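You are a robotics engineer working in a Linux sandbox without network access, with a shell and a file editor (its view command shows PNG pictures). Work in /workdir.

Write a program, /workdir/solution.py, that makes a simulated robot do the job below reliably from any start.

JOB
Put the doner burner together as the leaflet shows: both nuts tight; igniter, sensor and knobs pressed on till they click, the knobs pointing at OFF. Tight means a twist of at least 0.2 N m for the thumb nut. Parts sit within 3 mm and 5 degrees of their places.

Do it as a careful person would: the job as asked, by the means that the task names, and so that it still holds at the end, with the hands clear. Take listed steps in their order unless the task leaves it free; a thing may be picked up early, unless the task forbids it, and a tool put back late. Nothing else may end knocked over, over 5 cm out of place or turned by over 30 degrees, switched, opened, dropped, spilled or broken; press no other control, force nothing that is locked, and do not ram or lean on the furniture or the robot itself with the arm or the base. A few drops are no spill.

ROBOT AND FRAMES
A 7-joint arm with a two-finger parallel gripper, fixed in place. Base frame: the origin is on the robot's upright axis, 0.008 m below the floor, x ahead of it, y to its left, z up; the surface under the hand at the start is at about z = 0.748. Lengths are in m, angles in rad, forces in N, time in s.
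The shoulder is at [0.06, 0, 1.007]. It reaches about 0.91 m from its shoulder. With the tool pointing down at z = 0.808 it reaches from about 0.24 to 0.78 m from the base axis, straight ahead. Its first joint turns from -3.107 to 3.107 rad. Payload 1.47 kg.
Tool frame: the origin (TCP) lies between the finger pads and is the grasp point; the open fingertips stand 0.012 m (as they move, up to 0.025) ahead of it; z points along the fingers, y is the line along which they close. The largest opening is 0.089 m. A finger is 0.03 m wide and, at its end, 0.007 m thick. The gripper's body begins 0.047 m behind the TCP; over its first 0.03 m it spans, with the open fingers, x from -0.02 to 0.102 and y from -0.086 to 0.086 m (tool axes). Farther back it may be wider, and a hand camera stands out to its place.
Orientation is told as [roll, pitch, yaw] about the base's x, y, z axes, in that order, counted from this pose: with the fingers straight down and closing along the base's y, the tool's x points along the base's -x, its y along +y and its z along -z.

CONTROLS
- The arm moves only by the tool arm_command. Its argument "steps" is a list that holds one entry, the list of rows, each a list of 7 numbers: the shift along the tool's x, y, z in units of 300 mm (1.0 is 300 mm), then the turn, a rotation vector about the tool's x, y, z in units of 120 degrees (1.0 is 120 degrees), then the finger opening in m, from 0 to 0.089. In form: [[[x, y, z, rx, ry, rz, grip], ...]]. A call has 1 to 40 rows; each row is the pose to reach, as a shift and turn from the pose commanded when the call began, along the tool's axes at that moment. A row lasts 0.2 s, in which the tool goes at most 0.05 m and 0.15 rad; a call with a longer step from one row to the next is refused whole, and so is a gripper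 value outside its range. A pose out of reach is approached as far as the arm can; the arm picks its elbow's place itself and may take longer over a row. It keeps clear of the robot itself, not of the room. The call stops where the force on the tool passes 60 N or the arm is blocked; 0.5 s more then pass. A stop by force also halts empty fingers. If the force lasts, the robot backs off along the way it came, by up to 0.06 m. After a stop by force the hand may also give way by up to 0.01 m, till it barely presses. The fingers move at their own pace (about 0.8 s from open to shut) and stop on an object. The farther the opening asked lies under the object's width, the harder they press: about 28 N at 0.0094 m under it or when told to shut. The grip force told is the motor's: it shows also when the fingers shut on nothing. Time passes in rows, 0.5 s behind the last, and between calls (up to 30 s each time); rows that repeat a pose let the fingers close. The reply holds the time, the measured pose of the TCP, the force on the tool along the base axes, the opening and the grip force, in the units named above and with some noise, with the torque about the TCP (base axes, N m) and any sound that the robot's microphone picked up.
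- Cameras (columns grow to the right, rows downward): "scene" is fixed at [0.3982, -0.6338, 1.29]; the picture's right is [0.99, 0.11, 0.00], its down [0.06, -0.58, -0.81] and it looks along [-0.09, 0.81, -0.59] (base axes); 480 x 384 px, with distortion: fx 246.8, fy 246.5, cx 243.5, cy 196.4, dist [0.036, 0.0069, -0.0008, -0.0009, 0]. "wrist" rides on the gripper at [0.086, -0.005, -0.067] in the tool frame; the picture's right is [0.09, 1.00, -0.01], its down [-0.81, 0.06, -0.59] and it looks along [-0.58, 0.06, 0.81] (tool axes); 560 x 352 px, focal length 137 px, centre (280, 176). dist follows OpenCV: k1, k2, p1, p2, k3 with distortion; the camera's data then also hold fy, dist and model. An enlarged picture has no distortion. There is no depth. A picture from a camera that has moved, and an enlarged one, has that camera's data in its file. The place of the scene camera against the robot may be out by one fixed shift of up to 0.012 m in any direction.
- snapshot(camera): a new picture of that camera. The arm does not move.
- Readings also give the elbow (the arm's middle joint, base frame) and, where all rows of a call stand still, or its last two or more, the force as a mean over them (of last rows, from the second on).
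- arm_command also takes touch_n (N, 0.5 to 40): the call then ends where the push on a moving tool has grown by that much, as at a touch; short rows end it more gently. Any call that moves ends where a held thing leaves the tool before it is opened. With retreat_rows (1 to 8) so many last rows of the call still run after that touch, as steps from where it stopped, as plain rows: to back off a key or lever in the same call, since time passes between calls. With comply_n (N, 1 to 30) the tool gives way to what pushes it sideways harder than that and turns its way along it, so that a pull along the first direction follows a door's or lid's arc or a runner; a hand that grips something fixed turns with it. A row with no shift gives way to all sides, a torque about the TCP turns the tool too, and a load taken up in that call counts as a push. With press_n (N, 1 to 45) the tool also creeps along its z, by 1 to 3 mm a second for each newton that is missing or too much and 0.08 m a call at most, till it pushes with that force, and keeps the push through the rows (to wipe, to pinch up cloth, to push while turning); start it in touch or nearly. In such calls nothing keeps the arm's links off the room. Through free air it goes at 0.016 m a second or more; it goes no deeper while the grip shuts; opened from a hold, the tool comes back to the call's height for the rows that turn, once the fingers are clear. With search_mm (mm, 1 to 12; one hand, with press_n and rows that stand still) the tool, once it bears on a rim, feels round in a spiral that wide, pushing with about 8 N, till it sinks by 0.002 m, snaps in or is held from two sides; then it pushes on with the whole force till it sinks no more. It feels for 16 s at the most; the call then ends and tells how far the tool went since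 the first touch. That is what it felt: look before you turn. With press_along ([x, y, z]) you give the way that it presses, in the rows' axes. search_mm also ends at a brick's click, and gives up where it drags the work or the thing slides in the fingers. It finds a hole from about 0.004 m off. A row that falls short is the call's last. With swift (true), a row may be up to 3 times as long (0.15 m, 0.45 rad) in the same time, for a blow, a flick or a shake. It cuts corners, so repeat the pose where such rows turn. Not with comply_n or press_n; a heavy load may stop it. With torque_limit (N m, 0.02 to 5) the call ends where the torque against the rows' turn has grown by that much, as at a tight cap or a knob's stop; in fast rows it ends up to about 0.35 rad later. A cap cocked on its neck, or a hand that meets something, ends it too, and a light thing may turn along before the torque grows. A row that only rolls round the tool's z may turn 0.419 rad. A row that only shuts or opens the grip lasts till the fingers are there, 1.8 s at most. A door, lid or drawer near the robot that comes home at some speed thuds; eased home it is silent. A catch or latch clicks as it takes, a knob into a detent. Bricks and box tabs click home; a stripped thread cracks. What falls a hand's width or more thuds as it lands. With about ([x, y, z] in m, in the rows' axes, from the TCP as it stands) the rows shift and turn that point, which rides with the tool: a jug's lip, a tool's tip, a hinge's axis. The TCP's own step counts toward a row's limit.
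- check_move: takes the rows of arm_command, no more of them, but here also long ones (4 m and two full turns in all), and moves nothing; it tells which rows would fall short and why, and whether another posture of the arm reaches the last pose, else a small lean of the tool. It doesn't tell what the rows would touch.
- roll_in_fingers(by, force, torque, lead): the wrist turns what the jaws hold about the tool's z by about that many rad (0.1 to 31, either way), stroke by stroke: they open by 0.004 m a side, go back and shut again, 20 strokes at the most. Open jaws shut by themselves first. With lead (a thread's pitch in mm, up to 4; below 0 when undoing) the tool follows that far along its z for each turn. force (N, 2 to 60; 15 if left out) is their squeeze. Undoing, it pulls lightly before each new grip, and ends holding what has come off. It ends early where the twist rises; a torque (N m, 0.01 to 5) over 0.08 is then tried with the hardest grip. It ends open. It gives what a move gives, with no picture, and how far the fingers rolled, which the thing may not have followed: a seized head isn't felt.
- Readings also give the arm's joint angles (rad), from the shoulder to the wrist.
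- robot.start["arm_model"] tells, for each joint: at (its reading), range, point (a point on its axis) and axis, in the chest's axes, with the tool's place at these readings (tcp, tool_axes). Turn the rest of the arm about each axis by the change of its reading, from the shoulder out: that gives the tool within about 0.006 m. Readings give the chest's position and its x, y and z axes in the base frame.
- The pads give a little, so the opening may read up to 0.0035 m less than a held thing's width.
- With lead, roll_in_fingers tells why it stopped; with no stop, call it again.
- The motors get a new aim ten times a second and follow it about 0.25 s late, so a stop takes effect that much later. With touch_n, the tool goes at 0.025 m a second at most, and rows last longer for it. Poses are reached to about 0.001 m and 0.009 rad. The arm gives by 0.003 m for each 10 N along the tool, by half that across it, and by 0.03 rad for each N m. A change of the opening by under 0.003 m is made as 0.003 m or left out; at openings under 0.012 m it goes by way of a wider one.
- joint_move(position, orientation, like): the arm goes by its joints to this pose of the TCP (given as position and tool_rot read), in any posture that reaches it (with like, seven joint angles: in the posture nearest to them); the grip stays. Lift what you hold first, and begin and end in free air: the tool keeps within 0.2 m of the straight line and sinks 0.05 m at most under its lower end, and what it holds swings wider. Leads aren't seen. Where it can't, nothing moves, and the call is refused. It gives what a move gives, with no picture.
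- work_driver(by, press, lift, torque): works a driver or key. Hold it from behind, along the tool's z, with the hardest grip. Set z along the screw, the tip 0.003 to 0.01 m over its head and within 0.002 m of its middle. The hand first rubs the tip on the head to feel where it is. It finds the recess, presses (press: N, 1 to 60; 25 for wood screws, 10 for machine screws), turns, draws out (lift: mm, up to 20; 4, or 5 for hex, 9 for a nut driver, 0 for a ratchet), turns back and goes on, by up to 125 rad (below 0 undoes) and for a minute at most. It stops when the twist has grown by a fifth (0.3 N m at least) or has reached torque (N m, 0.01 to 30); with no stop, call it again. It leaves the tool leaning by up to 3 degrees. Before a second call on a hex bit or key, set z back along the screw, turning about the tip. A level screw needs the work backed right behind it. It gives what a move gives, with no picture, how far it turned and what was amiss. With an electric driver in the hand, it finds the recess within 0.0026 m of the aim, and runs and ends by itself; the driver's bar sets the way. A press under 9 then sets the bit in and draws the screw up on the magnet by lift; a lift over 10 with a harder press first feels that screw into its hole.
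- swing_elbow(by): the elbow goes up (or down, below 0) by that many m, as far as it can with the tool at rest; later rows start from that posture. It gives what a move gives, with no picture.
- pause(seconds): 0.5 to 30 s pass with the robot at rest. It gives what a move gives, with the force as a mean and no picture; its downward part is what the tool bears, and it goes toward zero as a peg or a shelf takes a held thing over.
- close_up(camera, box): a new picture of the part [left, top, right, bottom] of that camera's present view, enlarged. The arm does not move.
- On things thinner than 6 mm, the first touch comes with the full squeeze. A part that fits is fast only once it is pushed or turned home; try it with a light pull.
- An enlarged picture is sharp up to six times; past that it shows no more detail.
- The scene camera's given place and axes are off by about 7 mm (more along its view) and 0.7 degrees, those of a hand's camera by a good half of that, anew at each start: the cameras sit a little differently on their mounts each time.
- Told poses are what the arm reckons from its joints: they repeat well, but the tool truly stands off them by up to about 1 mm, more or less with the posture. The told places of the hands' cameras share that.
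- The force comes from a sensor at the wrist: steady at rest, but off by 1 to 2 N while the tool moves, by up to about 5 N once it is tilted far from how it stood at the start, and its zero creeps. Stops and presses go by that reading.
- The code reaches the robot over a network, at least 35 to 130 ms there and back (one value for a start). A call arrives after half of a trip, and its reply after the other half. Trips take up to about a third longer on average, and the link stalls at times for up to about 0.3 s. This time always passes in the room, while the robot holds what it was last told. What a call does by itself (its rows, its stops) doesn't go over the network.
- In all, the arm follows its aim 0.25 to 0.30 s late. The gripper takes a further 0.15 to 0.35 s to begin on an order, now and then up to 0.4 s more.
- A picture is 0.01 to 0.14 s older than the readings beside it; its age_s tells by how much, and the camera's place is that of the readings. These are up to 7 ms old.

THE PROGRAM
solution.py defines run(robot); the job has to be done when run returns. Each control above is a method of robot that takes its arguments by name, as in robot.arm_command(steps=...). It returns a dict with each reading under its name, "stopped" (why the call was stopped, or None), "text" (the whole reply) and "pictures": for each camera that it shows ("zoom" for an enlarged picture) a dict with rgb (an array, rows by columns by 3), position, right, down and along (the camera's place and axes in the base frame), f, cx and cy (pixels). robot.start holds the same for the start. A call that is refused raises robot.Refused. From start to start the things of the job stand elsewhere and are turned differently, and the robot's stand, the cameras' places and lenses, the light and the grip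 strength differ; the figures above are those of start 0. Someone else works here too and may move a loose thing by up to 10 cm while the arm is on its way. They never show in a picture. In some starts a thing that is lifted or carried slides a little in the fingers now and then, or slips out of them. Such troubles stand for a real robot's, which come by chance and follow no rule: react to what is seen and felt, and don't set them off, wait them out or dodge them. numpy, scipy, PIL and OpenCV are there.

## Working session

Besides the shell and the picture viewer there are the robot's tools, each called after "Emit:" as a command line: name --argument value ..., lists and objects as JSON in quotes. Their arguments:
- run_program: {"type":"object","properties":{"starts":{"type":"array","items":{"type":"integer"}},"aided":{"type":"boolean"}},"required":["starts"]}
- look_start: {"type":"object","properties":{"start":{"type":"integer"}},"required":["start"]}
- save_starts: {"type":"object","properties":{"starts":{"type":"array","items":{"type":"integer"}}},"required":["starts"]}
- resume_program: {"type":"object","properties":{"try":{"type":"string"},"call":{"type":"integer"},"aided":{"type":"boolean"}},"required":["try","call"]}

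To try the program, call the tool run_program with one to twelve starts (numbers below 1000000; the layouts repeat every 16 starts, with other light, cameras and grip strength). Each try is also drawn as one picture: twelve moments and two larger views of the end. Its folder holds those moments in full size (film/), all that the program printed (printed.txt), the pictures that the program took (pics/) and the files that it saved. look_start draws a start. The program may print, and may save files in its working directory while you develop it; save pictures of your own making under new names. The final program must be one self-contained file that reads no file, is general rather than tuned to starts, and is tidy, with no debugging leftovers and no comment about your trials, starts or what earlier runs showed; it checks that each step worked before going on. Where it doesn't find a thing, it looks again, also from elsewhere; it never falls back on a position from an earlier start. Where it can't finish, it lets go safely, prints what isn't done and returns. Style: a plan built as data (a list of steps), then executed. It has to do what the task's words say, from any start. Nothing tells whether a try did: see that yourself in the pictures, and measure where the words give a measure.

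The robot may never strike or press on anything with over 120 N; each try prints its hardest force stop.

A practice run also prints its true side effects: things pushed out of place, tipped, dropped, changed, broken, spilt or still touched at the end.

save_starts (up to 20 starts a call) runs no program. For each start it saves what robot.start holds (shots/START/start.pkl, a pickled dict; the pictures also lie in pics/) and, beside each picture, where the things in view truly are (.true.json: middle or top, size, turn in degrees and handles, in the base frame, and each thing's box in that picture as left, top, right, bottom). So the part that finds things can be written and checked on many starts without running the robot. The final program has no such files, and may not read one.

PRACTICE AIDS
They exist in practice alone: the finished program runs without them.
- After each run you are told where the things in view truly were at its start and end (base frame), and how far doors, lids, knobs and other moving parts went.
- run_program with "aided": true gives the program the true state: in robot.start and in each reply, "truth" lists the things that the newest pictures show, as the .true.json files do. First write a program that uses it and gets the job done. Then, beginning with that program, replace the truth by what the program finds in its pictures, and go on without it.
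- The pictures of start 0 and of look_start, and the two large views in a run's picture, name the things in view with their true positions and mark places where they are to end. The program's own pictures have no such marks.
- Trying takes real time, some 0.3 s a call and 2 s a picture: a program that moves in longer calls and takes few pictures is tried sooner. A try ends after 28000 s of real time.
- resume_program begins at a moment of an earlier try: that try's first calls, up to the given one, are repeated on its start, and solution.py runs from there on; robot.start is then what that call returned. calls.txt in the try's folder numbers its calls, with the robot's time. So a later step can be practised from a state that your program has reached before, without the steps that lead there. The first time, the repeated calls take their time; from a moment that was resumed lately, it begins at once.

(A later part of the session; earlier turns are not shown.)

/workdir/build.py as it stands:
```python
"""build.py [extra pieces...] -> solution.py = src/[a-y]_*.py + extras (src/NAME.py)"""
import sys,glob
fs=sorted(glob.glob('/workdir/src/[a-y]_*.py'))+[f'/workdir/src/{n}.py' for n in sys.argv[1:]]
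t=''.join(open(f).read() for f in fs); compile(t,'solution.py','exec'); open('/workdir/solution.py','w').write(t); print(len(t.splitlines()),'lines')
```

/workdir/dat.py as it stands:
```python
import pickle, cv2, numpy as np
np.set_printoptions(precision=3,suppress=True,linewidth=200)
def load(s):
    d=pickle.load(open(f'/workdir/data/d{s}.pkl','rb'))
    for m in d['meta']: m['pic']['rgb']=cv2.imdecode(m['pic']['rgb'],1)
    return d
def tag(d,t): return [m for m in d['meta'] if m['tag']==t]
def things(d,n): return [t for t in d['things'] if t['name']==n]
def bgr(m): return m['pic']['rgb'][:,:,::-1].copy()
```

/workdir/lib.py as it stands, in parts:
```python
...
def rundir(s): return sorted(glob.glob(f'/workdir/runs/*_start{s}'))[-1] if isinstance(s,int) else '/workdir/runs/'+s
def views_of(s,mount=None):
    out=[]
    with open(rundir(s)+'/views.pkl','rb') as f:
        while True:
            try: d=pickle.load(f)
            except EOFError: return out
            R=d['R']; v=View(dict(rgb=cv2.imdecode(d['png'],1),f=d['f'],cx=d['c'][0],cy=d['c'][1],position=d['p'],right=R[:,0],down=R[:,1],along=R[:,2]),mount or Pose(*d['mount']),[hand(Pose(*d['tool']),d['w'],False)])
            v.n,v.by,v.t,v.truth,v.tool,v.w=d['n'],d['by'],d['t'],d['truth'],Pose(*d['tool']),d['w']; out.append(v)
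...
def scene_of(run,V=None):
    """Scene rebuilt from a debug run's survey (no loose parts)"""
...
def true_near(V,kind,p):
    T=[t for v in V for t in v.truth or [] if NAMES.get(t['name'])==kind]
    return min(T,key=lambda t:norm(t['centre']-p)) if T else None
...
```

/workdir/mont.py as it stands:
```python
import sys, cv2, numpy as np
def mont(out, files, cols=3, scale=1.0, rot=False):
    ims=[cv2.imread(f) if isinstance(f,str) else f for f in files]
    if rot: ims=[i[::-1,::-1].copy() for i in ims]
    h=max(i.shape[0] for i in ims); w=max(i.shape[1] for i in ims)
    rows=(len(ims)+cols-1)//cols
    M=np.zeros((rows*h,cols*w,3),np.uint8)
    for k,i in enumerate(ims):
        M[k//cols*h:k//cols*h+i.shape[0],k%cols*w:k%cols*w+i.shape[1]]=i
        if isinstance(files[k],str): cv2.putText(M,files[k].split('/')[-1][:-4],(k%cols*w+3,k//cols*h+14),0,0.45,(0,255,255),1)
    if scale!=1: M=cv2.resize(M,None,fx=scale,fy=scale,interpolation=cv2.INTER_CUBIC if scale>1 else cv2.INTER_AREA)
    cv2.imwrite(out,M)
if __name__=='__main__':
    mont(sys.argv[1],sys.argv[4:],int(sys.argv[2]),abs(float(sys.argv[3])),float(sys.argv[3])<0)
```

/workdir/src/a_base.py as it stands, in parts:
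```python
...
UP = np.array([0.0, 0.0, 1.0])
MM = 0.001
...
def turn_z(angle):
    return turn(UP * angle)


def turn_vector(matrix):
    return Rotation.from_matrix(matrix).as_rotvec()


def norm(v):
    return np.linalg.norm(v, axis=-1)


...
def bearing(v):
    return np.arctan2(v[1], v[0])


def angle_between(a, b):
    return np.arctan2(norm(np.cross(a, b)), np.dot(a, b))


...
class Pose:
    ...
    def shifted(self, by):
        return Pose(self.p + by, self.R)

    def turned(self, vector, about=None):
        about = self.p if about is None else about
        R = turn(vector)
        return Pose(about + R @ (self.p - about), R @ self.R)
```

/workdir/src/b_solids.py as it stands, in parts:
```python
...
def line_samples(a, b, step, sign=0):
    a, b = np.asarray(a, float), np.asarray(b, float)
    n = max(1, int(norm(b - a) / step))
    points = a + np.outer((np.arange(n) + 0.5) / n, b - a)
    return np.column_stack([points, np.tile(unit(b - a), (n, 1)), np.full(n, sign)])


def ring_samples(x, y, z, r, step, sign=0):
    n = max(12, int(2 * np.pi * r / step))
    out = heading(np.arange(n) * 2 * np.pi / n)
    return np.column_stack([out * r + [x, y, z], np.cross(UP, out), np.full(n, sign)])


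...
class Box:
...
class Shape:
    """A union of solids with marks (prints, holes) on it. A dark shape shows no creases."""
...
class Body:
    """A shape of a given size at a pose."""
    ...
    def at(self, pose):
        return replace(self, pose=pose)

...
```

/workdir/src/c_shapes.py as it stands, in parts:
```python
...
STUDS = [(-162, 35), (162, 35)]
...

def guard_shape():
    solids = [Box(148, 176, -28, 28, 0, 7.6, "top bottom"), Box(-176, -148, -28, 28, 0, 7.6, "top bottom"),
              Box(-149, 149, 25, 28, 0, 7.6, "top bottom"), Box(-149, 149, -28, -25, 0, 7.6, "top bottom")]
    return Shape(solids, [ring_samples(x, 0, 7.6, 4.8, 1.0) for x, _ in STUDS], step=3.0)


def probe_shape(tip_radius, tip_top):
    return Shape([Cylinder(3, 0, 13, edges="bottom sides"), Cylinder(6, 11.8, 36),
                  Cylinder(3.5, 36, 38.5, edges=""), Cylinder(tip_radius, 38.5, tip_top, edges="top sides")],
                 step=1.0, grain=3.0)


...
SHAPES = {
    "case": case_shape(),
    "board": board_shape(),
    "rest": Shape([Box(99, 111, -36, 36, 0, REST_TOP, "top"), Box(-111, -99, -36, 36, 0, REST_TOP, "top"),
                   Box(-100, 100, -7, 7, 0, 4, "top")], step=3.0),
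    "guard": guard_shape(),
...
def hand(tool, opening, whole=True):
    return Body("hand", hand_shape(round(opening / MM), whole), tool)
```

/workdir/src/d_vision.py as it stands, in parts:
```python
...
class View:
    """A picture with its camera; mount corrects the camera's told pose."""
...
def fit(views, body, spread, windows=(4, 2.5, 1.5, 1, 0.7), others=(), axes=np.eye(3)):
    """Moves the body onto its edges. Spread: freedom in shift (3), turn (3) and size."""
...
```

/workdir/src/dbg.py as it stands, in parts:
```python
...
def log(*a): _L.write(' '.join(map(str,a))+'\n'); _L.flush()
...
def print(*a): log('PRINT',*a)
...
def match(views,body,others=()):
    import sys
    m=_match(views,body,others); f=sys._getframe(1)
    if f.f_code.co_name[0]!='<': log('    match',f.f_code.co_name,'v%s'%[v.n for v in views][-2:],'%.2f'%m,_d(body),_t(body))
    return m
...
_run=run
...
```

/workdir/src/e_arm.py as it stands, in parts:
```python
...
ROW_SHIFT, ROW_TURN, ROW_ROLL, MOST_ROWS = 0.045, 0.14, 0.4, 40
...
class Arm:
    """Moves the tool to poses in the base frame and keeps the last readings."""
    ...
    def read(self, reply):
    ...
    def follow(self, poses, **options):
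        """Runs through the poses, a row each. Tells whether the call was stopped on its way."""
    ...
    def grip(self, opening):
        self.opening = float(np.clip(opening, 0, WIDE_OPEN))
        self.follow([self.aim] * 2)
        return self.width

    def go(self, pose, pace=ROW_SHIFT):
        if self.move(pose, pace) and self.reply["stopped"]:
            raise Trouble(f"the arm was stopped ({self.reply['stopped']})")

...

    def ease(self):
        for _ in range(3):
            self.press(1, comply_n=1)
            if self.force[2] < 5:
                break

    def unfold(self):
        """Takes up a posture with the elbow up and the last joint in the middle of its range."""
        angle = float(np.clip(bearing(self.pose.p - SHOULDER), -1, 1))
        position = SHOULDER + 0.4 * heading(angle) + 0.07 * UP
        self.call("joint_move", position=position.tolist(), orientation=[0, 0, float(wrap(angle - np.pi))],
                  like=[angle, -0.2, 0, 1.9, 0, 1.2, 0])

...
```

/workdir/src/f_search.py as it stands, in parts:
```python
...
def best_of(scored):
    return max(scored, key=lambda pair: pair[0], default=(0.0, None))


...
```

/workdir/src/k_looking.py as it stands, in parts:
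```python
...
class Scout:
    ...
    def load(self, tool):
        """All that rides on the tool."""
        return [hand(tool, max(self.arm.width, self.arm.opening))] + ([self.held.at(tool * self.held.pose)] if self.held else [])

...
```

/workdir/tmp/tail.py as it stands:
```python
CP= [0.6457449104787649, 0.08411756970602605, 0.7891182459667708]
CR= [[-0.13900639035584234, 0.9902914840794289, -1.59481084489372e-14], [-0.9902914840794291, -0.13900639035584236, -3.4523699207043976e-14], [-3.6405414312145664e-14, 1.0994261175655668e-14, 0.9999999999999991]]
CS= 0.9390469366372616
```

```bash
cd /workdir && python3 - <<'EOF'
import re
p='src/c_shapes.py'; t=open(p).read()
a=t.index('def guard_shape'); b=t.index('def probe_shape')
t=t[:a]+'''def guard_shape():
    frame = [(147.6, 176, -28, 28), (-176, -147.6, -28, 28), (-149, 149, 25, 28), (-149, 149, -28, -25)]
    bars = [line_samples((x + side, -23, 5.6), (x + side, 23, 5.6), 6)
            for x in 14.95 * np.arange(-9, 10) for side in (-1.15, 1.15)]
    holes = [ring_samples(x, 0, 7.8, 4.6, 1.0) for x, _ in STUDS]
    return Shape([Box(*extent, 0.5, 7.8, "top bottom") for extent in frame], bars + holes, step=3.0)


'''+t[b:]
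open(p,'w').write(t)
EOF
cat > tmp/b4.py <<'EOF'
import sys; sys.path.insert(0,'/workdir')
from lib import *
import re,os
np.set_printoptions(precision=1,suppress=True,linewidth=200)
H=[]
for run in sys.argv[1:]:
    run=run.split('/')[-1]; V=views_of(run); scene=scene_of(run,V)
    L=[l for l in open(rundir(run)+'/log.txt') if 'match sight_held' in l][1::2]
    for l in L:
        m=re.match(r'\s+match sight_held v\[(\d+)\] \S+ (\w+)\[(.*?)\] yaw(\S+) tilt(\S+)',l)
        v=V[int(m[1])]; kind=m[2]; p=np.array(m[3].split(),float); t=true_near([v],kind,p)
        if not t or int(m[5])>1: continue
        yaw=np.radians(float(m[4])); ty=bearing(v.tool.R[:,1]); 
        if kind in('tile','guard','knob'): yaw=ty+np.round((yaw-ty)/(np.pi/2))*np.pi/2
        H.append((run,v.n,kind,dict(rgb=v.rgb.astype('u1'),f=v.f,cx=v.centre[0]+.5,cy=v.centre[1]+.5,position=v.pose.p,right=v.pose.R[:,0],down=v.pose.R[:,1],along=v.pose.R[:,2],tool=(v.tool.p,v.tool.R),w=v.w),dict(centre=p,yaw=np.degrees(yaw)),t,scene.scale))
pickle.dump(H,open('tmp/helds.pkl','wb')); print(len(H))
EOF
python3 tmp/b4.py runs/015* runs/016*
cat > tmp/b5.py <<'EOF'
import sys; sys.path.insert(0,'/workdir')
from lib import *
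np.set_printoptions(precision=1,suppress=True,linewidth=200)
E={}
for run,n,kind,d,prior,t,sc in pickle.load(open('tmp/helds.pkl','rb')):
    tool=Pose(*d['tool']); views=[View(d,blockers=[hand(tool,d['w'],False)])]
    b=Body(kind,SHAPES[kind],Pose(R=turn_z(np.radians(prior['yaw']))),sc); b=b.at(b.pose.shifted(prior['centre']-b.middle))
    m0=match(views,b)
    fits=[fit(views,b.at(b.pose.shifted(tool.R@[x*MM,0,z*MM])),[.002,.0005,.002,0,0,0,0],(2.5,1.5,1,.7),axes=tool.R) for z in (0,3,6,9,12) for x in (-2.5,0,2.5)]
    m1,b1=best_of((match(views,x),x) for x in fits)
    b2=fit(views,b1,[.004,.0005,.004,.02,.1,.02,0],(3,2,1.5,1,1,.7),axes=tool.R); m2=match(views,b2)
    e=[(t['centre']-x.middle)*1000@tool.R for x in (b,b1,b2)]
    E.setdefault(kind,[]).append((e,[m0,m1,m2]))
    if norm(e[0]-e[1])>1.6 or m2>m1+0.05: print(run[4:],n,kind,'%.2f %.2f %.2f'%(m0,m1,m2),*e,'rot',np.degrees(turn_vector(b2.pose.R@b.pose.R.T)@tool.R),t['tilt'],'lean%.0f'%np.degrees(angle_between(-UP,tool.R[:,2])))
for k,v in E.items():
    e=np.array([x[0] for x in v]); print(k,len(v),'median',*np.median(e,0),'mad',*np.abs(e-np.median(e,0)).mean(0),np.array([x[1] for x in v]).min(0)*100)
EOF
time python3 tmp/b5.py
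```

```text
92
start21 41 tile 0.77 0.80 0.89 [ 0.3  0.  -0. ] [ 0.5 -0.1 -0.7] [ 0.5 -0.  -0.4] rot [-0.4 -0.9  0.2] 1 lean0
start21 48 tile 0.70 0.82 0.89 [0.9 0.7 0.7] [0.4 0.5 0.9] [1.  0.4 0.3] rot [-0.4 -0.8  0.1] 1 lean0
start21 69 igniter 0.69 0.81 0.82 [-0.  -0.9  0.3] [ 1.1 -0.8 -1.3] [ 0.4 -0.8 -0.5] rot [-0.3 -0.6 -0. ] 0 lean8
start21 79 sensor 0.56 0.59 0.59 [-0.9 -2.1  0.3] [ 1.5 -2.2 -0. ] [ 1.8 -2.2  0.1] rot [0.2 1.6 0.1] 1 lean24
start0 54 tile 0.27 0.78 0.90 [-1.8  0.1  4. ] [-0.4 -0.1 -0.3] [-0.1 -0.1 -0.1] rot [-0.  -1.3 -0. ] 1 lean1
start0 75 igniter 0.36 0.70 0.76 [ 0.6 -1.2  0.5] [ 3.2 -0.3 -2.8] [ 3.4 -0.2 -2.9] rot [-0.3  1.1  0. ] 0 lean0
start0 109 guard 0.49 0.72 0.77 [-0.8 -0.8  0.8] [-1.2  0.   0. ] [-1.5  0.1  0.3] rot [-0.8  0.3 -0.3] 0 lean1
start0 136 knob 0.26 0.90 0.91 [-1.2 -0.7  4. ] [-0.1  0.  -0.1] [-0.1  0.  -0. ] rot [ 0.2 -0.1 -0.3] 1 lean0
start1 89 sensor 0.40 0.89 0.88 [ 1.1 -0.8  0.7] [ 2.1 -0.1 -1.5] [ 2.3 -0.1 -1.7] rot [0.  0.3 0. ] 0 lean1
start1 146 knob 0.60 0.93 0.94 [-0.2 -0.7  1.9] [ 0.4 -0.7 -0.8] [ 0.4 -0.7 -0.9] rot [-0.1  0.4 -0.2] 1 lean8
start3 41 tile 0.71 0.77 0.89 [ 0.1 -0.2  0.6] [ 0.6 -0.2 -0.3] [ 1.1 -0.2  0. ] rot [ 0.3 -1.5  0.1] 1 lean9
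start3 48 tile 0.55 0.83 0.90 [0.4 0.7 0.9] [-0.1  0.7  0.1] [-0.   0.8  0.4] rot [ 0.5 -0.8  0.1] 1 lean1
start3 55 tile 0.36 0.81 0.87 [-0.6  0.3  2. ] [-0.3 -0.  -0.4] [-0.5 -0.2  0.3] rot [ 0.3 -0.7 -0.2] 1 lean0
start3 103 guard 0.48 0.56 0.65 [-5.2  1.   9.4] [-7.6  0.7  0.9] [-7.2  0.6  1.7] rot [0.6 0.5 0.2] 1 lean1
start4 41 tile 0.31 0.88 0.89 [-0.6  1.3  1.1] [-0.3  0.7 -1.6] [-0.3  0.7 -1.6] rot [-0.1 -0.1  0.2] 0 lean0
start4 70 tile 0.49 0.81 0.87 [-0.1  0.4 -1.9] [ 0.6 -0.1 -2.1] [ 0.5  0.  -1.8] rot [-0.4 -0.1  0.5] 1 lean0
start4 77 igniter 0.42 0.56 0.65 [ 0.3 -1.9  0.2] [-0.3 -1.2  0.6] [-0.3 -0.4  0.5] rot [-0.  -0.8 -0. ] 0 lean0
start4 111 guard 0.65 0.67 0.74 [-0.4  0.7 -1.9] [-0.4  0.9 -1.5] [-0.6  0.9 -1.1] rot [ 0.2  0.5 -0.1] 0 lean0
start6 40 tile 0.23 0.83 0.90 [-0.2  1.4  1.6] [ 0.2  1.4 -0.8] [ 0.7  1.6 -1.2] rot [-0.  -1.   0.4] 0 lean13
start6 45 tile 0.43 0.78 0.84 [-3.2  0.5 -0.6] [-2.3  0.1  0.5] [-2.2 -0.2  0.4] rot [-0.  -0.3  0.4] 1 lean0
start6 59 tile 0.58 0.80 0.90 [-2.3  0.6  0.9] [-2.3  0.3  0.3] [-1.7  0.4 -0.4] rot [ 0.1 -0.6  0.6] 0 lean1
start6 66 tile 0.29 0.73 0.86 [2.7 0.9 0.9] [ 2.3  0.1 -1.6] [ 2.6 -0.  -1.5] rot [-0.  -1.1  0.4] 1 lean0
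start6 83 sensor 0.44 0.87 0.88 [-0.   0.6  1.5] [ 0.4  1.4 -1.3] [ 0.2  1.5 -1.1] rot [ 0.1 -0.3  0. ] 0 lean0
start6 93 spacer 0.36 0.81 0.81 [-1.3  1.   1. ] [-1.1  0.6 -1.2] [-1.   0.6 -1.3] rot [ 0.1  0.9 -0. ] 0 lean0
start6 107 guard 0.57 0.59 0.71 [-3.7 -0.4 -0.9] [-1.6 -0.3 -1. ] [-2.6  0.1 -0.5] rot [-0.1 -0.5  0.4] 1 lean1
start6 114 nut 0.36 0.86 0.87 [0.3 1.7 0.7] [ 0.8  2.1 -1.1] [ 0.3  2.1 -0.7] rot [-0.1  0.8  0. ] 0 lean0
start6 124 nut 0.48 0.86 0.87 [ 0.9  1.4 -2.3] [ 0.3  1.6 -0.7] [-0.2  1.6 -0.3] rot [ 0.  1. -0.] 0 lean0
start6 134 knob 0.21 0.59 0.60 [1.2 1.4 3.8] [ 1.3  2.2 -0.8] [ 1.5  2.2 -0.9] rot [-0.1  1.7 -0.1] 2 lean1
start7 71 tile 0.52 0.82 0.89 [ 1.4 -0.1 -0.3] [0.2 0.2 0.3] [ 0.8  0.1 -0.3] rot [ 0.2 -0.8 -0.2] 0 lean0
start7 85 tile 0.71 0.76 0.89 [-0.2  0.3 -0.5] [ 0.1  0.5 -0.8] [ 0.2  0.4 -0.9] rot [ 0.8 -0.3 -0.7] 1 lean0
start7 92 igniter 0.51 0.78 0.81 [-1.  -0.3 -0.2] [ 0.8  0.1 -1.3] [ 0.5  0.2 -1. ] rot [-0.3 -0.3 -0. ] 0 lean0
start7 133 nut 0.78 0.86 0.86 [ 0.3 -0.5  0.2] [ 1.5 -0.4 -1. ] [ 1.3 -0.4 -0.9] rot [0.1 0.2 0. ] 0 lean4
start7 163 knob 0.60 0.87 0.87 [ 0.1 -0.1 -0.8] [ 1.5  0.2 -1.9] [ 1.3  0.2 -1.6] rot [-0.  -0.5 -0.2] 0 lean0
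start8 87 sensor 0.36 0.52 0.65 [ 0.5 -2.1  0.5] [ 0.5 -1.6  0.4] [ 1.5 -0.7 -0.9] rot [ 1.9 -0.2  0.1] 0 lean4
tile 30 median [-0.   0.3 -0.1] [ 0.2  0.2 -0.4] [ 0.5  0.1 -0.6] mad [0.9 0.3 0.9] [0.7 0.2 0.5] [0.6 0.3 0.5] [21.5 73.4 74.7]
igniter 8 median [ 0.  -0.6  0.4] [ 0.3 -0.3  0. ] [ 0.2 -0.3  0.1] mad [0.4 0.7 0.4] [0.7 0.6 1. ] [0.7 0.5 0.9] [35.6 55.9 65.2]
sensor 8 median [ 0.4 -0.8  0.1] [ 1.3 -0.2 -1.1] [ 1.5 -0.2 -1. ] mad [0.5 0.8 0.7] [0.5 0.8 0.7] [0.6 0.6 0.7] [36.3 51.6 59. ]
spacer 16 median [0.2 0.2 0.1] [ 0.4  0.2 -0.5] [ 0.7  0.2 -0.7] mad [0.8 0.4 0.6] [0.6 0.4 0.4] [0.7 0.4 0.4] [30.5 73.  73.6]
guard 6 median [-1.  -0.1  0.1] [-1.   0.1 -0.2] [-1.1  0.2 -0.1] mad [1.5 0.5 2.3] [1.6 0.4 0.7] [1.6 0.3 0.8] [48.2 56.2 65. ]
nut 12 median [ 0.3 -0.2 -0.2] [ 0.3 -0.1 -0.2] [-0.1 -0.  -0.1] mad [0.4 0.5 0.7] [0.7 0.5 0.7] [0.6 0.6 0.5] [36.4 74.4 74.4]
knob 12 median [-0.  -0.4  0.2] [ 0.6 -0.  -0.7] [ 0.4 -0.  -0.8] mad [0.3 0.6 1.4] [0.4 0.6 0.5] [0.4 0.6 0.5] [20.6 59.1 59. ]
real	0m11.226s
user	0m11.206s
sys	0m0.216s
```

```bash
cd /workdir && for s in 0 1 3 4 6 7 8; do echo == $s; sed 's/  */ /g' runs/016_start$s/log.txt | awk '/^STEP/{st=$2$3} /press<put_in/{print st, $0}' | sed 's/y-*[0-9.]* \(l[0-9.]*\) q3.* F/\1 F/; s/the tool went since the first touch//; s/press<put_in \[[^]]*\]//' | cut -c1-200; done; ./ctx 016_start8 "press<put_in" 7 8; ./ctx 016_start8 "t365.7" 7 10
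```

```text
== 0
== 1
tile1  t197.0  l0.45 F [-0.6 -1. 6. ] T [-0.02 0.07 1.08] w42.0 26 : [-0.0001, -0.0013, 0.0002]
sensorcpu55  t426.5  l0.01 F [-2. -0.5 3.8] T [-0.02 0.02 0.01] w11.3 28 : [-0.0013, -0.0007, -0.01] stopped in row 5: it sank and bears again, or is held from two sides
guardcpu60  t596.7  l0.09 F [-0.3 0.2 1.9] T [-0.16 -0.03 -0.02] w52.3 28 : [-0.0005, 0.0042, -0.0226] stopped in row 5: it sank and bears again, or is held from two sides
knob1  t1341.3  l0.15 F [-2.3 0.3 5.1] T [-0.04 -0.12 0.01] w11.3 28 : [-0.0007, -0.0009, 0.0002] stopped in row 5: it sank and bears again, or is held from two sides
== 3
sensorcpu52  t367.9  l0.17 F [-1.5 0.1 4.4] T [0.05 0.01 0.02] w11.9 28 : [-0.0016, 0.0002, 0.0002] stopped in row 5: it sank and bears again, or is held from two sides
guardcpu56  t513.8  l0.06 F [-0.3 -0.2 0.9] T [ 0.03 -0.06 0.01] w56.5 28 : [0.0013, -0.003, -0.0243] stopped in row 5: it sank and bears again, or is held from two sides
guardcpu56  t532.1  l0.02 F [-0.5 -0.4 2.6] T [ 0.12 0.01 -1.24] w56.5 28 : [-0.0025, 0.0009, -0.0022]
guardcpu56  t539.5  l0.03 F [-0.2 -1.6 3. ] T [ 0.19 -0.04 -0.01] w56.5 28 : [0.0007, 0.0003, 0.0] stopped in row 5: it sank and bears again, or is held from two sides
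== 4
== 6
spacer1  t473.4  l0.02 F [-1.8 -3.2 3.4] T [ 0.09 -0.15 0. ] w17.2 24 : [-0.0011, -0.0006, 0.0] stopped in row 5: it sank and bears again, or is held from two sides
guardcpu57  t555.7  l0.03 F [-2.1 1.7 2.3] T [ 0.03 -0.08 -0.14] w58.8 28 : [-0.0002, 0.0001, -0.0003] stopped in row 5: it sank and bears again, or is held from two sides
guardcpu57  t561.4  l0.03 F [-1.6 -0.3 0.8] T [ 0.07 -0.13 0.02] w58.5 28 : [-0.0001, 0.0019, -0.0084] stopped in row 5: it sank and bears again, or is held from two sides
knob1  t1098.1  l0.08 F [-2.2 0.2 3.6] T [ 0.05 -0.09 -0.01] w12.4 28 : [0.0001, 0.0, -0.007] stopped in row 5: it sank and bears again, or is held from two sides
== 7
tile4  t371.9  l0.50 F [-0.3 0.9 5. ] T [-0.22 -0.22 0.15] w42.9 28 : [-0.0011, 0.0053, -0.0004]
ignitercpu54  t448.1  l0.01 F [-1.5 -0.4 4. ] T [-0.04 -0.01 -0.01] w11.1 28 : [-0.0013, -0.0001, -0.0101] stopped in row 5: it sank and bears again, or is held from two sides
knob1  t1283.2  l0.01 F [-2. -0.2 3.7] T [-0.05 0.02 -0.01] w11.5 28 : [-0.0008, -0.0005, -0.0078] stopped in row 5: it sank and bears again, or is held from two sides
knob2  t1341.0  l0.00 F [-1.3 0.7 3.5] T [-0.04 -0.02 0. ] w11.5 28 : [-0.0008, 0.0005, -0.0095] heard: snap stopped in row 5: it sank and bears again, or is held from two sides
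== 8
tile1  t214.3  l0.16 F [-1.2 -0.7 5.8] T [-0.27 0.22 0.11] w43.1 26 out of reach, approached as far as the arm can: row 5 (row 5: the arm is stretched; short by 0.0 m and 0.0 rad) : [0.0017, 0.0003, -
tile3  t301.4  l0.03 F [ 0.1 -0.5 5.4] T [0.01 0.01 0.01] w43.1 25 : [0.0004, 0.0038, -0.0043] stopped in row 5: it sank and bears again, or is held from two sides
tile4  t347.3  l0.43 F [-1.3 -0.2 5.4] T [-0.04 -0.03 0.01] w43.1 25 : [-0.0016, -0.0002, 0.0005] stopped in row 5: it sank and bears again, or is held from two sides
tile4  t365.7  l0.42 F [-1.3 -0.1 5.5] T [0.03 0.08 0. ] w43.1 24 out of reach, approached as far as the arm can: row 5 (row 5: the arm is stretched; short by 0.0 m and 0.0 rad) : [0.0013, -0.0004, -0
tile4  t383.9  l0.43 F [-1. -0.8 5.9] T [0.02 0.1 0.04] w43.1 25 out of reach, approached as far as the arm can: row 5 (row 5: the arm is stretched; short by 0.0 m and 0.0 rad) : [0.0012, 0.0018, -0.0
spacer1  t548.0  l0.20 F [-1.5 -1.1 2. ] T [ 0.04 -0.1 -0.01] w16.4 27 : [-0.0017, -0.0006, -0.0432] stopped in row 5: it sank and bears again, or is held from two sides
spacer2  t598.3  l0.24 F [-3.1 0.8 3.1] T [ 0.03 -0.07 0. ] w16.7 25 : [-0.0015, -0.0004, -0.0001] stopped in row 5: it sank and bears again, or is held from two sides
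nut1  t701.8  l0.23 F [-0.3 -1.4 4.3] T [0.05 0. 0.01] w26.7 27 : [-0.0004, -0.0002, 0.0001] stopped in row 5: it sank and bears again, or is held from two sides
 t193.0 go<fly_over [0.7245 0.308 0.8977] y-1.28 l0.18 q3 0.36 q7 -1.40 F [-0.4 -0.2 -0.3] T [ 0.01 -0.06 -0.01] w43.1 27
 match sight_case v[48] 0.65 case[0.7255 0.1938 0.792 ] yaw-73 tilt0 TRUE d[-0.5 0.2 0. ] yaw-73 tilt0
 match sight_held v[49] 0.90 tile[0.7259 0.3118 0.8732] yaw106 tilt6 TRUE d[-0.9 0.2 -0.2] yaw106 tilt6
 match sight_held v[49] 0.79 tile[0.7259 0.312 0.873 ] yaw106 tilt6 TRUE d[-0.9 -0. -0. ] yaw106 tilt6
 t195.3 go<settle [0.7239 0.3086 0.8318] y-1.28 l0.16 q3 0.35 q7 -1.41 F [-0.7 0.1 -0.2] T [-0.02 -0.1 -0.01] w43.1 26
 t196.1 go<settle [0.7237 0.3085 0.8309] y-1.28 l0.16 q3 0.35 q7 -1.41 F [-0.4 -0.1 -0.4] T [ 0. -0.07 -0.02] w43.1 26
 t197.3 lower<put_in [0.7239 0.3086 0.8242] y-1.28 l0.16 q3 0.35 q7 -1.41 F [-0.9 0.1 3. ] T [-0.1 -0.05 -0.02] w43.1 26
 t214.3 press<put_in [0.7259 0.309 0.8237] y-1.28 l0.16 q3 0.34 q7 -1.43 F [-1.2 -0.7 5.8] T [-0.27 0.22 0.11] w43.1 26 out of reach, approached as far as the arm can: row 5 (row 5: the arm is stretched; short by 0.0 m and 0.0 rad
 t216.3 grip<let_go [0.7262 0.3088 0.8233] y-1.28 l0.15 q3 0.33 q7 -1.43 F [-0.7 -0.1 0.6] T [ 0.01 -0.06 -0.01] w50.5 0
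 t217.3 go<let_go [0.7293 0.3105 0.8375] y-1.28 l0.17 q3 0.36 q7 -1.41 F [-0.4 0.2 -0.4] T [-0.02 -0.07 -0.01] w50.5 0
 t218.1 go<fly_over [0.7294 0.31 0.8472] y-1.28 l0.17 q3 0.36 q7 -1.41 F [-0.4 0.1 -0.5] T [ 0. -0.05 -0.01] w50.5 0
 t222.1 go<fly_over [0.7134 0.3067 0.9007] y2.78 l0.12 q3 -0.03 q7 0.80 F [-0.5 -0.2 0. ] T [ 0.03 -0.07 0. ] w50.5 0
 t225.3 go<fly_over [0.7177 0.3039 0.9005] y-1.90 l0.13 q3 0.22 q7 -0.73 F [-0.7 0. 0.2] T [-0.02 -0.11 -0.01] w50.5 0
 match check v[50, 51] 0.88 tile[0.7252 0.3131 0.7984] yaw106 tilt0 TRUE d[-0.2 -0.1 -0.4] yaw107 tilt0
STEP tile 2 cpu51
 t228.2 go<fly_over [0.6661 0.446 0.8551] y2.97 l0.21 q3 -0.00 q7 0.81 F [-0.8 0.1 0. ] T [-0.03 -0.12 -0.02] w50.5 0
 t338.2 go<settle [0.7809 0.1262 0.8297] y1.85 l0.43 q3 -0.44 q7 1.59 F [-0.5 0.1 0. ] T [ 0.02 -0.07 0.03] w43.1 25
 t339.0 go<settle [0.7788 0.1248 0.8313] y1.85 l0.43 q3 -0.44 q7 1.59 F [-0.4 0. -0.4] T [ 0. -0.06 0.02] w43.1 25
 t339.8 go<settle [0.7798 0.1254 0.8316] y1.85 l0.43 q3 -0.44 q7 1.59 F [-0.7 0.2 -0.4] T [-0.03 -0.09 0.03] w43.1 25
 t341.4 lower<put_in [0.7796 0.1254 0.8255] y1.85 l0.43 q3 -0.44 q7 1.60 F [-0.2 0.2 0.6] T [-0.01 -0.04 0.02] w43.1 25 stopped in row 3: TOUCH
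 t342.2 lower<put_in [0.7797 0.1256 0.8255] y1.86 l0.43 q3 -0.44 q7 1.59 F [-0.4 0.2 2.9] T [-0.01 0.03 0.02] w43.1 25
 t347.3 press<put_in [0.7782 0.1253 0.826 ] y1.85 l0.43 q3 -0.44 q7 1.61 F [-1.3 -0.2 5.4] T [-0.04 -0.03 0.01] w43.1 25 the tool went since the first touch: [-0.0016, -0.0002, 0.0005] stopped in row 5: it sank and bears again, or
 t348.3 lower<put_in [0.7783 0.1255 0.8259] y1.85 l0.43 q3 -0.44 q7 1.61 F [ 0.4 -0.2 0.4] T [ 0.01 -0.08 0.07] w43.1 25 stopped in row 1: TOUCH
 t365.7 press<put_in [0.7796 0.1253 0.8252] y1.85 l0.42 q3 -0.43 q7 1.59 F [-1.3 -0.1 5.5] T [0.03 0.08 0. ] w43.1 24 out of reach, approached as far as the arm can: row 5 (row 5: the arm is stretched; short by 0.0 m and 0.0 rad) 
 t366.8 lower<put_in [0.7791 0.1254 0.8253] y1.85 l0.43 q3 -0.43 q7 1.59 F [-1.3 0.7 1.6] T [0.06 0.01 0. ] w43.1 25 stopped in row 1: TOUCH
 t383.9 press<put_in [0.78 0.1269 0.8249] y1.86 l0.43 q3 -0.42 q7 1.58 F [-1. -0.8 5.9] T [0.02 0.1 0.04] w43.1 25 out of reach, approached as far as the arm can: row 5 (row 5: the arm is stretched; short by 0.0 m and 0.0 rad) the
 t385.7 grip<let_go [0.7796 0.1267 0.825 ] y1.86 l0.43 q3 -0.42 q7 1.58 F [-0.2 -0.1 0.5] T [ 0.04 -0.04 0.02] w50.5 0
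 t386.7 go<let_go [0.7821 0.1284 0.8385] y1.83 l0.44 q3 -0.44 q7 1.61 F [-0.3 -0.3 0.4] T [ 0.06 -0.03 0.02] w50.5 0
 t387.7 go<fly_over [0.7819 0.1276 0.8486] y1.83 l0.44 q3 -0.44 q7 1.60 F [-0.2 -0.6 0.4] T [ 0.1 -0.02 0.01] w50.5 0
 t389.9 go<fly_over [0.7704 0.1172 0.9009] y2.47 l0.11 q3 -0.15 q7 0.78 F [-0.4 0. 0. ] T [ 0.01 -0.05 -0.02] w50.5 0
 t393.0 go<fly_over [0.7735 0.1133 0.9006] y-2.20 l0.12 q3 0.11 q7 -0.75 F [-1. -0.1 -0.2] T [ 0.01 -0.14 0. ] w50.5 0
 match check v[71, 72] 0.85 tile[0.7828 0.1185 0.7985] yaw-74 tilt1 TRUE d[-0.8 0.5 -0.5] yaw-73 tilt0
STEP igniter cpu52
 t396.9 go<fly_over [ 0.7068 -0.1458 0.8761] y2.09 l0.01 q3 -0.27 q7 0.73 F [-0.4 -0.4 -0.1] T [ 0.06 -0.06 0. ] w50.5 0
```

```bash
cd /workdir && cat > tmp/clicks.sh <<'EOF'
for d in /workdir/runs/$1_start*; do echo -n "${d##*_}: "; sed 's/  */ /g; s/\[ /[/g' $d/log.txt | awk '/^STEP/{st=$2; n=0} /press<click/{n++} /snap/{match($0,/F \[[^]]*\]/); printf "%s#%d %s; ", st, n, substr($0,RSTART+2,RLENGTH-2)} END{print ""}'; done
EOF
sh tmp/clicks.sh 016; grep -h heard runs/016*/log.txt | grep -o "heard[^s]*[a-z]*" | sort | uniq -c; grep -h "match check" runs/016*/log.txt | sed 's/  */ /g; s/v\[[0-9]*, [0-9]*\] //; s/\[.*//' | awk '{a[$4]=a[$4]" "$3} END{for(k in a) print k, a[k]}'
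```

```text
start0: igniter#1 [-1. -1. 14.1]; sensor#1 [-1.9 -0.1 13.8]; knob#4 [1.7 -0.4 43.5]; knob#4 [0.8 -0.8 43.3]; 
start1: igniter#2 [-2.1 -0.8 25.5]; sensor#2 [-1.5 -1.5 25.9]; knob#3 [-0.4 0.4 34.9]; knob#2 [-1.4 -0.1 26.1]; 
start2: 
start3: igniter#2 [-2.5 -0.7 26.2]; sensor#1 [-2. -0.1 13.6]; 
start4: igniter#1 [-1.7 -1. 14.5]; sensor#4 [-1.1 0.1 43.7]; 
start6: igniter#2 [-1.3 -1. 18.6]; sensor#3 [-3. -0.8 35.5]; 
start7: igniter#4 [-0.5 3. 36.6]; sensor#1 [-2.1 -0.4 14.1]; knob#1 [-2.4 -1. 14.6]; knob#0 [-1.3 0.7 3.5]; 
start8: igniter#3 [-2. -0.9 35.4]; sensor#2 [-3.2 -0.9 26.4]; knob#1 [-2.1 -1.1 14.7]; knob#1 [-1.7 -0.2 14.7]; 
     22 heard: snap
guard  0.76 0.68 0.71 0.70 0.74 0.66
spacer  0.93 0.94 0.91 0.94 0.95 0.92 0.94 0.93 0.92 0.94 0.92 0.93 0.91 0.93
nut  0.82 0.82 0.80 0.83 0.88 0.88 0.89 0.84 0.84 0.84 0.84 0.83 0.85 0.87 0.87 0.87 0.85 0.84 0.85 0.81
sensor  0.89 0.87 0.88 0.89 0.88 0.86 0.86 0.87 0.86 0.88 0.86 0.84 0.85 0.84
knob  0.95 0.94 0.96 0.96 0.92 0.92 0.91 0.93 0.63 0.67 0.88 0.89 0.92 0.88 0.88 0.90 0.87 0.89
igniter  0.88 0.90 0.86 0.87 0.88 0.88 0.88 0.89 0.86 0.89 0.81 0.85 0.84 0.88
tile  0.89 0.91 0.84 0.88 0.90 0.91 0.82 0.81 0.86 0.86 0.87 0.86 0.90 0.85 0.80 0.80 0.85 0.88 0.92 0.84 0.89 0.88 0.86 0.66 0.84 0.88 0.86 0.81 0.85
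```

```bash
cd /workdir && f(){ sed 's/  */ /g' runs/$1/log.txt | awk -v s="$2" '/^STEP/{on=($2==s)} on' | grep -E "click|reach_in|put_in|check" | sed 's/q3.* F/F/; s/stops so far.*//' | cut -c1-170 | head -$3; }; f 016_start4 sensor 20; f 016_start7 igniter 20; f 016_start6 sensor 20; f 016_start0 knob 13
```

```text
 t442.1 lower<put_in [0.6683 0.084 0.833 ] y-3.11 l0.02 F [0.7 0.2 0.9] T [-0.03 0.12 -0.01] w12.1 28 stopped in row 6: TOUCH
 t442.9 lower<put_in [0.6688 0.0839 0.8329] y-3.10 l0.02 F [-0.1 -0.1 3.2] T [-0.06 0.1 0. ] w12.1 28
 match check v[88, 89] 0.86 sensor[0.6698 0.0848 0.8143] yaw17 tilt0 TRUE d[ 0.2 -0.8 0.7] yaw35 tilt0
 t455.7 lower<reach_in [0.6691 0.0849 0.8533] y-3.10 l0.00 F [0.5 0.4 0.7] T [-0.08 0.08 0. ] w18.7 0
 t457.1 grip<click [0.6691 0.0849 0.8533] y-3.10 l0.00 F [0.5 0.4 0.7] T [-0.06 0.08 0. ] w7.4 0
 t459.7 press<click [0.6723 0.0838 0.851 ] y-3.10 l0.02 F [-0.9 -0.7 14.8] T [-0.06 0.1 0. ] w9.4 2
 t462.3 press<click [0.6721 0.0837 0.8507] y-3.10 l0.02 F [-0.8 -0.4 26.3] T [-0.03 0.08 0. ] w9.7 3
 t464.9 press<click [0.6716 0.0835 0.8507] y-3.10 l0.03 F [-0.2 -0.3 35.3] T [ 0.01 0.03 -0.01] w10.1 4
 t468.1 press<click [0.6683 0.084 0.851 ] y-3.10 l0.05 F [-1.1 0.1 43.7] T [-0.06 0.07 -0.02] w6.6 3 heard: snap 
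 t471.4 grip<click [0.6682 0.0838 0.8515] y-3.10 l0.05 F [0.3 0.2 0.3] T [-0.04 0.04 -0.01] w16.4 0 
 t472.6 go<click [0.6677 0.0837 0.882 ] y-3.10 l0.05 F [0.4 0.1 0.7] T [-0.03 0.08 0. ] w16.4 0 
 match check v[91, 92] 0.87 sensor[0.6694 0.0843 0.8126] yaw17 tilt0 TRUE d[ 0.6 -0.3 1.4] yaw37 tilt0
 t443.6 lower<put_in [0.6384 0.2812 0.8441] y-2.77 l0.01 F [-0.3 0.1 -0.2] T [-0.02 0.03 -0.02] w11.1 28 stopped in row 5: TOUCH
 t444.8 lower<put_in [0.6385 0.2812 0.8442] y-2.77 l0.01 F [-0.2 0.2 -0.1] T [-0.02 -0.01 -0.01] w11.1 28 stopped in row 3: TOUCH
 t448.1 press<put_in [0.6372 0.2808 0.8342] y-2.77 l0.01 F [-1.5 -0.4 4. ] T [-0.04 -0.01 -0.01] w11.1 28 the tool went since the first touch: [-0.0013, -0.0001, -0.0101]
 match check v[93, 94] 0.81 igniter[0.6375 0.2814 0.8164] yaw51 tilt0 TRUE d[0.5 0.6 0.6] yaw62 tilt0
 t461.4 lower<reach_in [0.6373 0.2823 0.8551] y-2.76 l0.00 F [0.2 0.1 0. ] T [-0.01 0.03 -0.01] w18.1 0
 t462.9 grip<click [0.6373 0.2823 0.8552] y-2.76 l0.00 F [ 0.2 0.1 -0.2] T [-0.02 0.03 -0.01] w8.1 0
 t465.6 press<click [0.6409 0.2829 0.8516] y-2.76 l0.02 F [-0.9 -0.8 13.9] T [-0.03 0.01 -0.01] w9.2 1
 t468.2 press<click [0.6408 0.2825 0.8512] y-2.77 l0.03 F [-1.6 -1.2 26.2] T [-0.02 0.03 -0.01] w9.6 1
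 t470.9 press<click [0.6407 0.2826 0.8511] y-2.77 l0.03 F [-0.7 -0.7 35.4] T [-0.01 0.03 -0.01] w8.9 28
 t473.6 press<click [0.6344 0.2901 0.8277] y-2.76 l0.04 F [-0.5 3. 36.6] T [-0.58 -0.13 0.02] w38.1 22 heard: snap
 t481.0 grip<click [0.6373 0.2821 0.8277] y-2.76 l0.03 F [-0.2 -0.2 0.6] T [-0.06 -0.04 -0.01] w15.5 0
 t482.3 go<click [0.6367 0.2821 0.8577] y-2.76 l0.03 F [ 0. 0.3 -0.6] T [-0.06 -0.01 -0.01] w15.5 0
 match check v[96, 97] 0.85 igniter[0.6375 0.2816 0.8153] yaw51 tilt0 TRUE d[ 0.5 0.4 -0.3] yaw63 tilt0
 t398.4 lower<put_in [0.6773 0.0779 0.8408] y-2.97 l0.02 F [-0.5 -0.3 0.5] T [ 0.1 -0.11 0.01] w12.4 23 stopped in row 6: TOUCH
 t399.1 lower<put_in [0.6771 0.0779 0.8407] y-2.97 l0.02 F [0.7 0. 2.8] T [ 0.11 -0.15 0.01] w12.4 24
 match check v[84, 85] 0.86 sensor[0.6785 0.0778 0.8211] yaw-20 tilt0 TRUE d[ 0.5 -1.8 -0.1] yaw43 tilt0
 t412.5 lower<reach_in [0.6775 0.0783 0.8603] y-2.97 l0.01 F [-0.8 -0.6 -0.1] T [ 0.11 -0.12 0.01] w19.2 0
 t413.9 grip<click [0.6775 0.0783 0.8604] y-2.97 l0.01 F [-0.8 -0.6 0. ] T [ 0.09 -0.11 0.01] w8.8 0
 t416.4 press<click [0.6812 0.079 0.8566] y-2.97 l0.01 F [-1.8 -0.7 14. ] T [ 0.06 -0.11 0. ] w9.5 18
 t419.1 press<click [0.6809 0.0789 0.8565] y-2.97 l0.02 F [-2.8 -1.1 26.6] T [ 0.08 -0.1 0.01] w9.5 18
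 t421.6 press<click [0.6779 0.0783 0.8559] y-2.97 l0.03 F [-3. -0.8 35.5] T [ 0.08 -0.08 0.01] w9.5 18 heard: snap
 t428.2 grip<click [0.6759 0.0779 0.8579] y-2.97 l0.01 F [-0.6 -0.3 0.1] T [ 0.06 -0.11 0.01] w16.8 0
 t429.4 go<click [0.6751 0.078 0.8877] y-2.97 l0.01 F [-0.7 -0.4 0. ] T [ 0.06 -0.11 0.01] w16.8 0
 match check v[87, 88] 0.88 sensor[0.6777 0.0786 0.8177] yaw-20 tilt0 TRUE d[ 1.3 -2.6 2.3] yaw43 tilt0
 t1129.2 lower<put_in [0.6285 0.2058 0.8368] y3.01 l0.00 F [ 0.3 -0.7 -0.2] T [ 0.11 0.03 -0.01] w11.2 28 stopped in row 5: TOUCH
 t1130.0 lower<put_in [0.6286 0.2062 0.8368] y3.00 l0.00 F [-1.9 -0.3 0.6] T [ 0.05 0.14 -0.01] w11.2 28
 match check v[137, 138] 0.95 knob[0.6278 0.2062 0.8084] yaw-98 tilt0 TRUE d[ 0.2 -0.2 0.6] yaw-98 tilt0
 t1142.6 lower<reach_in [0.6276 0.2068 0.8341] y3.01 l0.00 F [ 0.3 -0.8 0. ] T [ 0.12 0.04 -0.01] w21.2 0
 t1144.3 grip<click [0.6273 0.2064 0.834 ] y3.01 l0.00 F [ 0.2 -1.1 -0. ] T [ 0.04 0.07 -0.01] w11.6 28
 t1146.9 press<click [0.6273 0.2062 0.8335] y3.01 l0.01 F [-2.1 -2. 15.1] T [ 0.09 0.13 -0.01] w11.2 28
 t1149.5 press<click [0.6272 0.2063 0.8329] y3.01 l0.01 F [-0.8 -1.4 26.1] T [ 0.07 0.05 -0.01] w11.2 28
 t1152.1 press<click [0.6268 0.2059 0.8317] y3.01 l0.02 F [-0.4 -1.3 35.1] T [0.11 0. 0. ] w11.2 28
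 t1155.2 press<click [0.6274 0.2058 0.8312] y3.01 l0.00 F [ 1.7 -0.4 43.5] T [ 0.01 0.08 -0.01] w11.6 28 heard: snap 
 t1159.3 grip<click [0.6272 0.2058 0.8313] y3.01 l0.00 F [ 0.2 -0.4 0.4] T [ 0.03 0. -0.01] w19.2 0 
 t1160.5 go<click [0.6268 0.2059 0.8607] y3.01 l0.00 F [ 0.7 -0.7 -0.3] T [ 0.1 0.08 -0.01] w19.2 0 
 match check v[140, 141] 0.94 knob[0.6276 0.2061 0.8077] yaw-97 tilt0 TRUE d[ 0.4 -0.1 0.3] yaw-98 tilt0
 t1188.9 lower<put_in [ 0.5949 -0.0292 0.8346] y3.00 l0.00 F [ 0.3 -0.5 0. ] T [0.08 0.03 0. ] w11.2 28 
```

```bash
cd /workdir && cat tmp/mk.sh; grep " 457.1 s" runs/016_start4/calls.txt; grep " 462.9 s" runs/016_start7/calls.txt;  grep " 413.9 s" runs/016_start6/calls.txt; grep " 1144.3 s" runs/016_start0/calls.txt; cat > tmp/xp.sh <<'EOF'
#!/bin/sh
# experiment: body of run(robot) on stdin, with arm defined
cd /workdir; { echo; echo "def _run(robot):"; echo "    arm=Arm(robot); arm.opening=arm.width"; sed 's/^/    /'; } > src/xp.py; python3 build.py dbg xp
EOF
chmod +x tmp/xp.sh
python3 - <<'EOF'
p='/workdir/src/e_arm.py'; t=open(p).read()
a=t.index('    def ease(self)'); b=t.index('    def unfold')
t=t[:a]+'''    def push_till_snap(self, most):
        """Pushes down harder and harder, steering against the arm's bending, and eases off the same way."""
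        start, free, aims = self.pose, self.force, [self.aim]
        drift = np.zeros(3)
        while "snap" not in self.heard and self.force[2] < most and len(aims) < MOST_ROWS:
            if start.p[2] - self.pose.p[2] > 0.009:
                break
            astray = (self.pose.p - start.p - 0.3 * MM * (self.force - free)) * [1, 1, 0]
            drift += 0.3 * astray
            askew = turn_vector(self.pose.R @ start.R.T)
            aims.append(self.aim.shifted(-0.0018 * UP - 0.7 * astray - drift).turned(-0.7 * askew))
            if self.follow(aims[-1:]):
                break
        self.follow(aims[::-1])

'''+t[a:]
open(p,'w').write(t)
EOF
tmp/xp.sh <<'EOF'
arm.opening=0.0082
arm.push_till_snap(30)
EOF
```

```text
cat tmp/head.py - tmp/tail.py > src/exp2.py && python3 build.py exp2
291 457.1 s arm_command
276 462.9 s arm_command
266 413.9 s arm_command
637 1144.3 s arm_command
1719 lines
```

Emit:
resume_program --try "016_start4" --call 291

```text
start 4: the program ran to its end; ended at 469 s after 12 calls; force stops 0; side effects: the hand isn't clear of st sensor; picture: runs/017_start4/film.png
truly, at the start (base frame, m): burner case middle [0.678, 0.143, 0.788], turned -88.0 degrees; burner tile middle [0.71, 0.513, 0.75], turned -97.0 degrees; burner tile middle [0.426, 0.462, 0.75], turned -149.0 degrees; burner tile middle [0.568, 0.521, 0.75], turned -44.0 degrees; burner tile middle [0.345, 0.214, 0.75], turned -25.0 degrees; burner guard middle [0.498, 0.118, 0.759], turned 105.0 degrees; spacer middle [0.441, 0.007, 0.754], turned -97.0 degrees; spacer middle [0.366, -0.063, 0.754], turned -54.0 degrees; thumb nut middle [0.724, -0.133, 0.758], turned -93.0 degrees; gas knob middle [0.639, -0.244, 0.765], turned -57.0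 degrees; spark igniter middle [0.64, -0.31, 0.777], turned -4.0 degrees; thumb nut middle [0.43, -0.144, 0.75], turned 124.0 degrees; gas knob middle [0.556, -0.414, 0.757], turned -156.0 degrees; flame sensor middle [0.689, -0.231, 0.777], turned 18.0 degrees; guard rest middle [0.521, 0.13, 0.75], turned -77.0 degrees
truly, at the end (base frame, m): burner case middle [0.678, 0.143, 0.788], turned -88.0 degrees; burner tile middle [0.717, 0.052, 0.794], turned 92.0 degrees; burner tile middle [0.711, 0.192, 0.794], turned -88.0 degrees; burner tile middle [0.713, 0.122, 0.794], turned 92.0 degrees; burner tile middle [0.708, 0.263, 0.794], turned 92.0 degrees; burner guard middle [0.498, 0.118, 0.759], turned 105.0 degrees; spacer middle [0.441, 0.007, 0.754], turned -97.0 degrees; spacer middle [0.366, -0.063, 0.754], turned -54.0 degrees; thumb nut middle [0.724, -0.133, 0.758], turned -93.0 degrees; gas knob middle [0.639, -0.244, 0.765], turned -57.0 degrees; spark igniter middle [0.664, 0.225, 0.814], turned 47.0 degrees; thumb nut middle [0.43, -0.144, 0.75], turned 124.0 degrees; gas knob middle [0.556, -0.414, 0.757], turned -156.0 degrees; flame sensor middle [0.67, 0.084, 0.814], turned 35.0 degrees; guard rest middle [0.521, 0.13, 0.75], turned -77.0 degrees; burner leaflet middle [0.944, 0.074, 0.886], turned -90.0 degrees
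```

```bash
cd /workdir && ./ll 200
```

```text
/workdir/runs/017_start4
 t457.1 __init__<_run [0.669 0.0847 0.8533] y-3.10 l0.00 q3 0.03 q7 0.11 F [0.5 0.4 0.7] T [-0.06 0.08 0. ] w7.4 0
 t458.1 push_till_snap<_run [0.6697 0.0848 0.8526] y-3.10 l0.00 q3 0.03 q7 0.11 F [ 0.5 -0.1 2.7] T [-0.02 0.1 0. ] w7.4 0
 t458.9 push_till_snap<_run [0.6693 0.0847 0.8523] y-3.10 l0.00 q3 0.03 q7 0.11 F [ 0.3 -0.1 4.6] T [-0.05 0.04 0. ] w7.4 0
 t459.7 push_till_snap<_run [0.6692 0.0847 0.8522] y-3.10 l0.00 q3 0.03 q7 0.11 F [ 0.3 -0.4 6.2] T [-0.04 0.05 0. ] w7.4 0
 t460.5 push_till_snap<_run [0.6693 0.0836 0.852 ] y-3.10 l0.00 q3 0.03 q7 0.10 F [ 0.4 -0.2 8.1] T [-0.08 0.03 0. ] w7.4 0
 t461.3 push_till_snap<_run [0.669 0.0841 0.852 ] y-3.10 l0.00 q3 0.03 q7 0.11 F [ 0.5 -0.7 9.6] T [-0.08 0.01 0. ] w8.2 0
 t462.1 push_till_snap<_run [0.6694 0.0846 0.8519] y-3.10 l0.00 q3 0.03 q7 0.11 F [ 0.5 -1.2 12.2] T [-0.08 0.02 0. ] w8.2 1
 t463.0 push_till_snap<_run [0.6691 0.0844 0.8518] y-3.10 l0.01 q3 0.03 q7 0.11 F [ 0.4 -0.7 13.9] T [-0.09 0. 0. ] w8.6 0
 t463.8 push_till_snap<_run [0.669 0.0843 0.8517] y-3.09 l0.00 q3 0.03 q7 0.10 F [-0.1 -0.6 15.6] T [-0.11 0.03 0. ] w9.0 1
 t464.6 push_till_snap<_run [0.6689 0.0846 0.8516] y-3.09 l0.00 q3 0.03 q7 0.10 F [-0.4 -1.3 17.9] T [-0.1 0.05 0. ] w9.0 1
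 t465.4 push_till_snap<_run [0.6689 0.0847 0.8515] y-3.10 l0.00 q3 0.03 q7 0.12 F [-0.3 -1.2 20.4] T [-0.06 0.05 0. ] w9.4 2
 t466.2 push_till_snap<_run [0.6689 0.0836 0.8506] y-3.10 l0.01 q3 0.03 q7 0.10 F [ 1.2 -1.4 20.7] T [-0.06 0.05 0. ] w9.4 2 heard: snap
 t469.2 push_till_snap<_run [0.6691 0.0851 0.8537] y-3.10 l0.00 q3 0.03 q7 0.10 F [0.4 0. 0.5] T [-0.01 0.07 0. ] w7.4 0
END
```

```bash
cd /workdir && tmp/xp.sh <<'EOF'
arm.opening=0.0082
arm.go(arm.aim.shifted(0.003*UP))
arm.grip(0.0)
arm.grip(0.012)
arm.grip(0.0055)
arm.push_till_snap(30)
arm.heard=''
arm.push_till_snap(45)
EOF
```

```text
1725 lines
```

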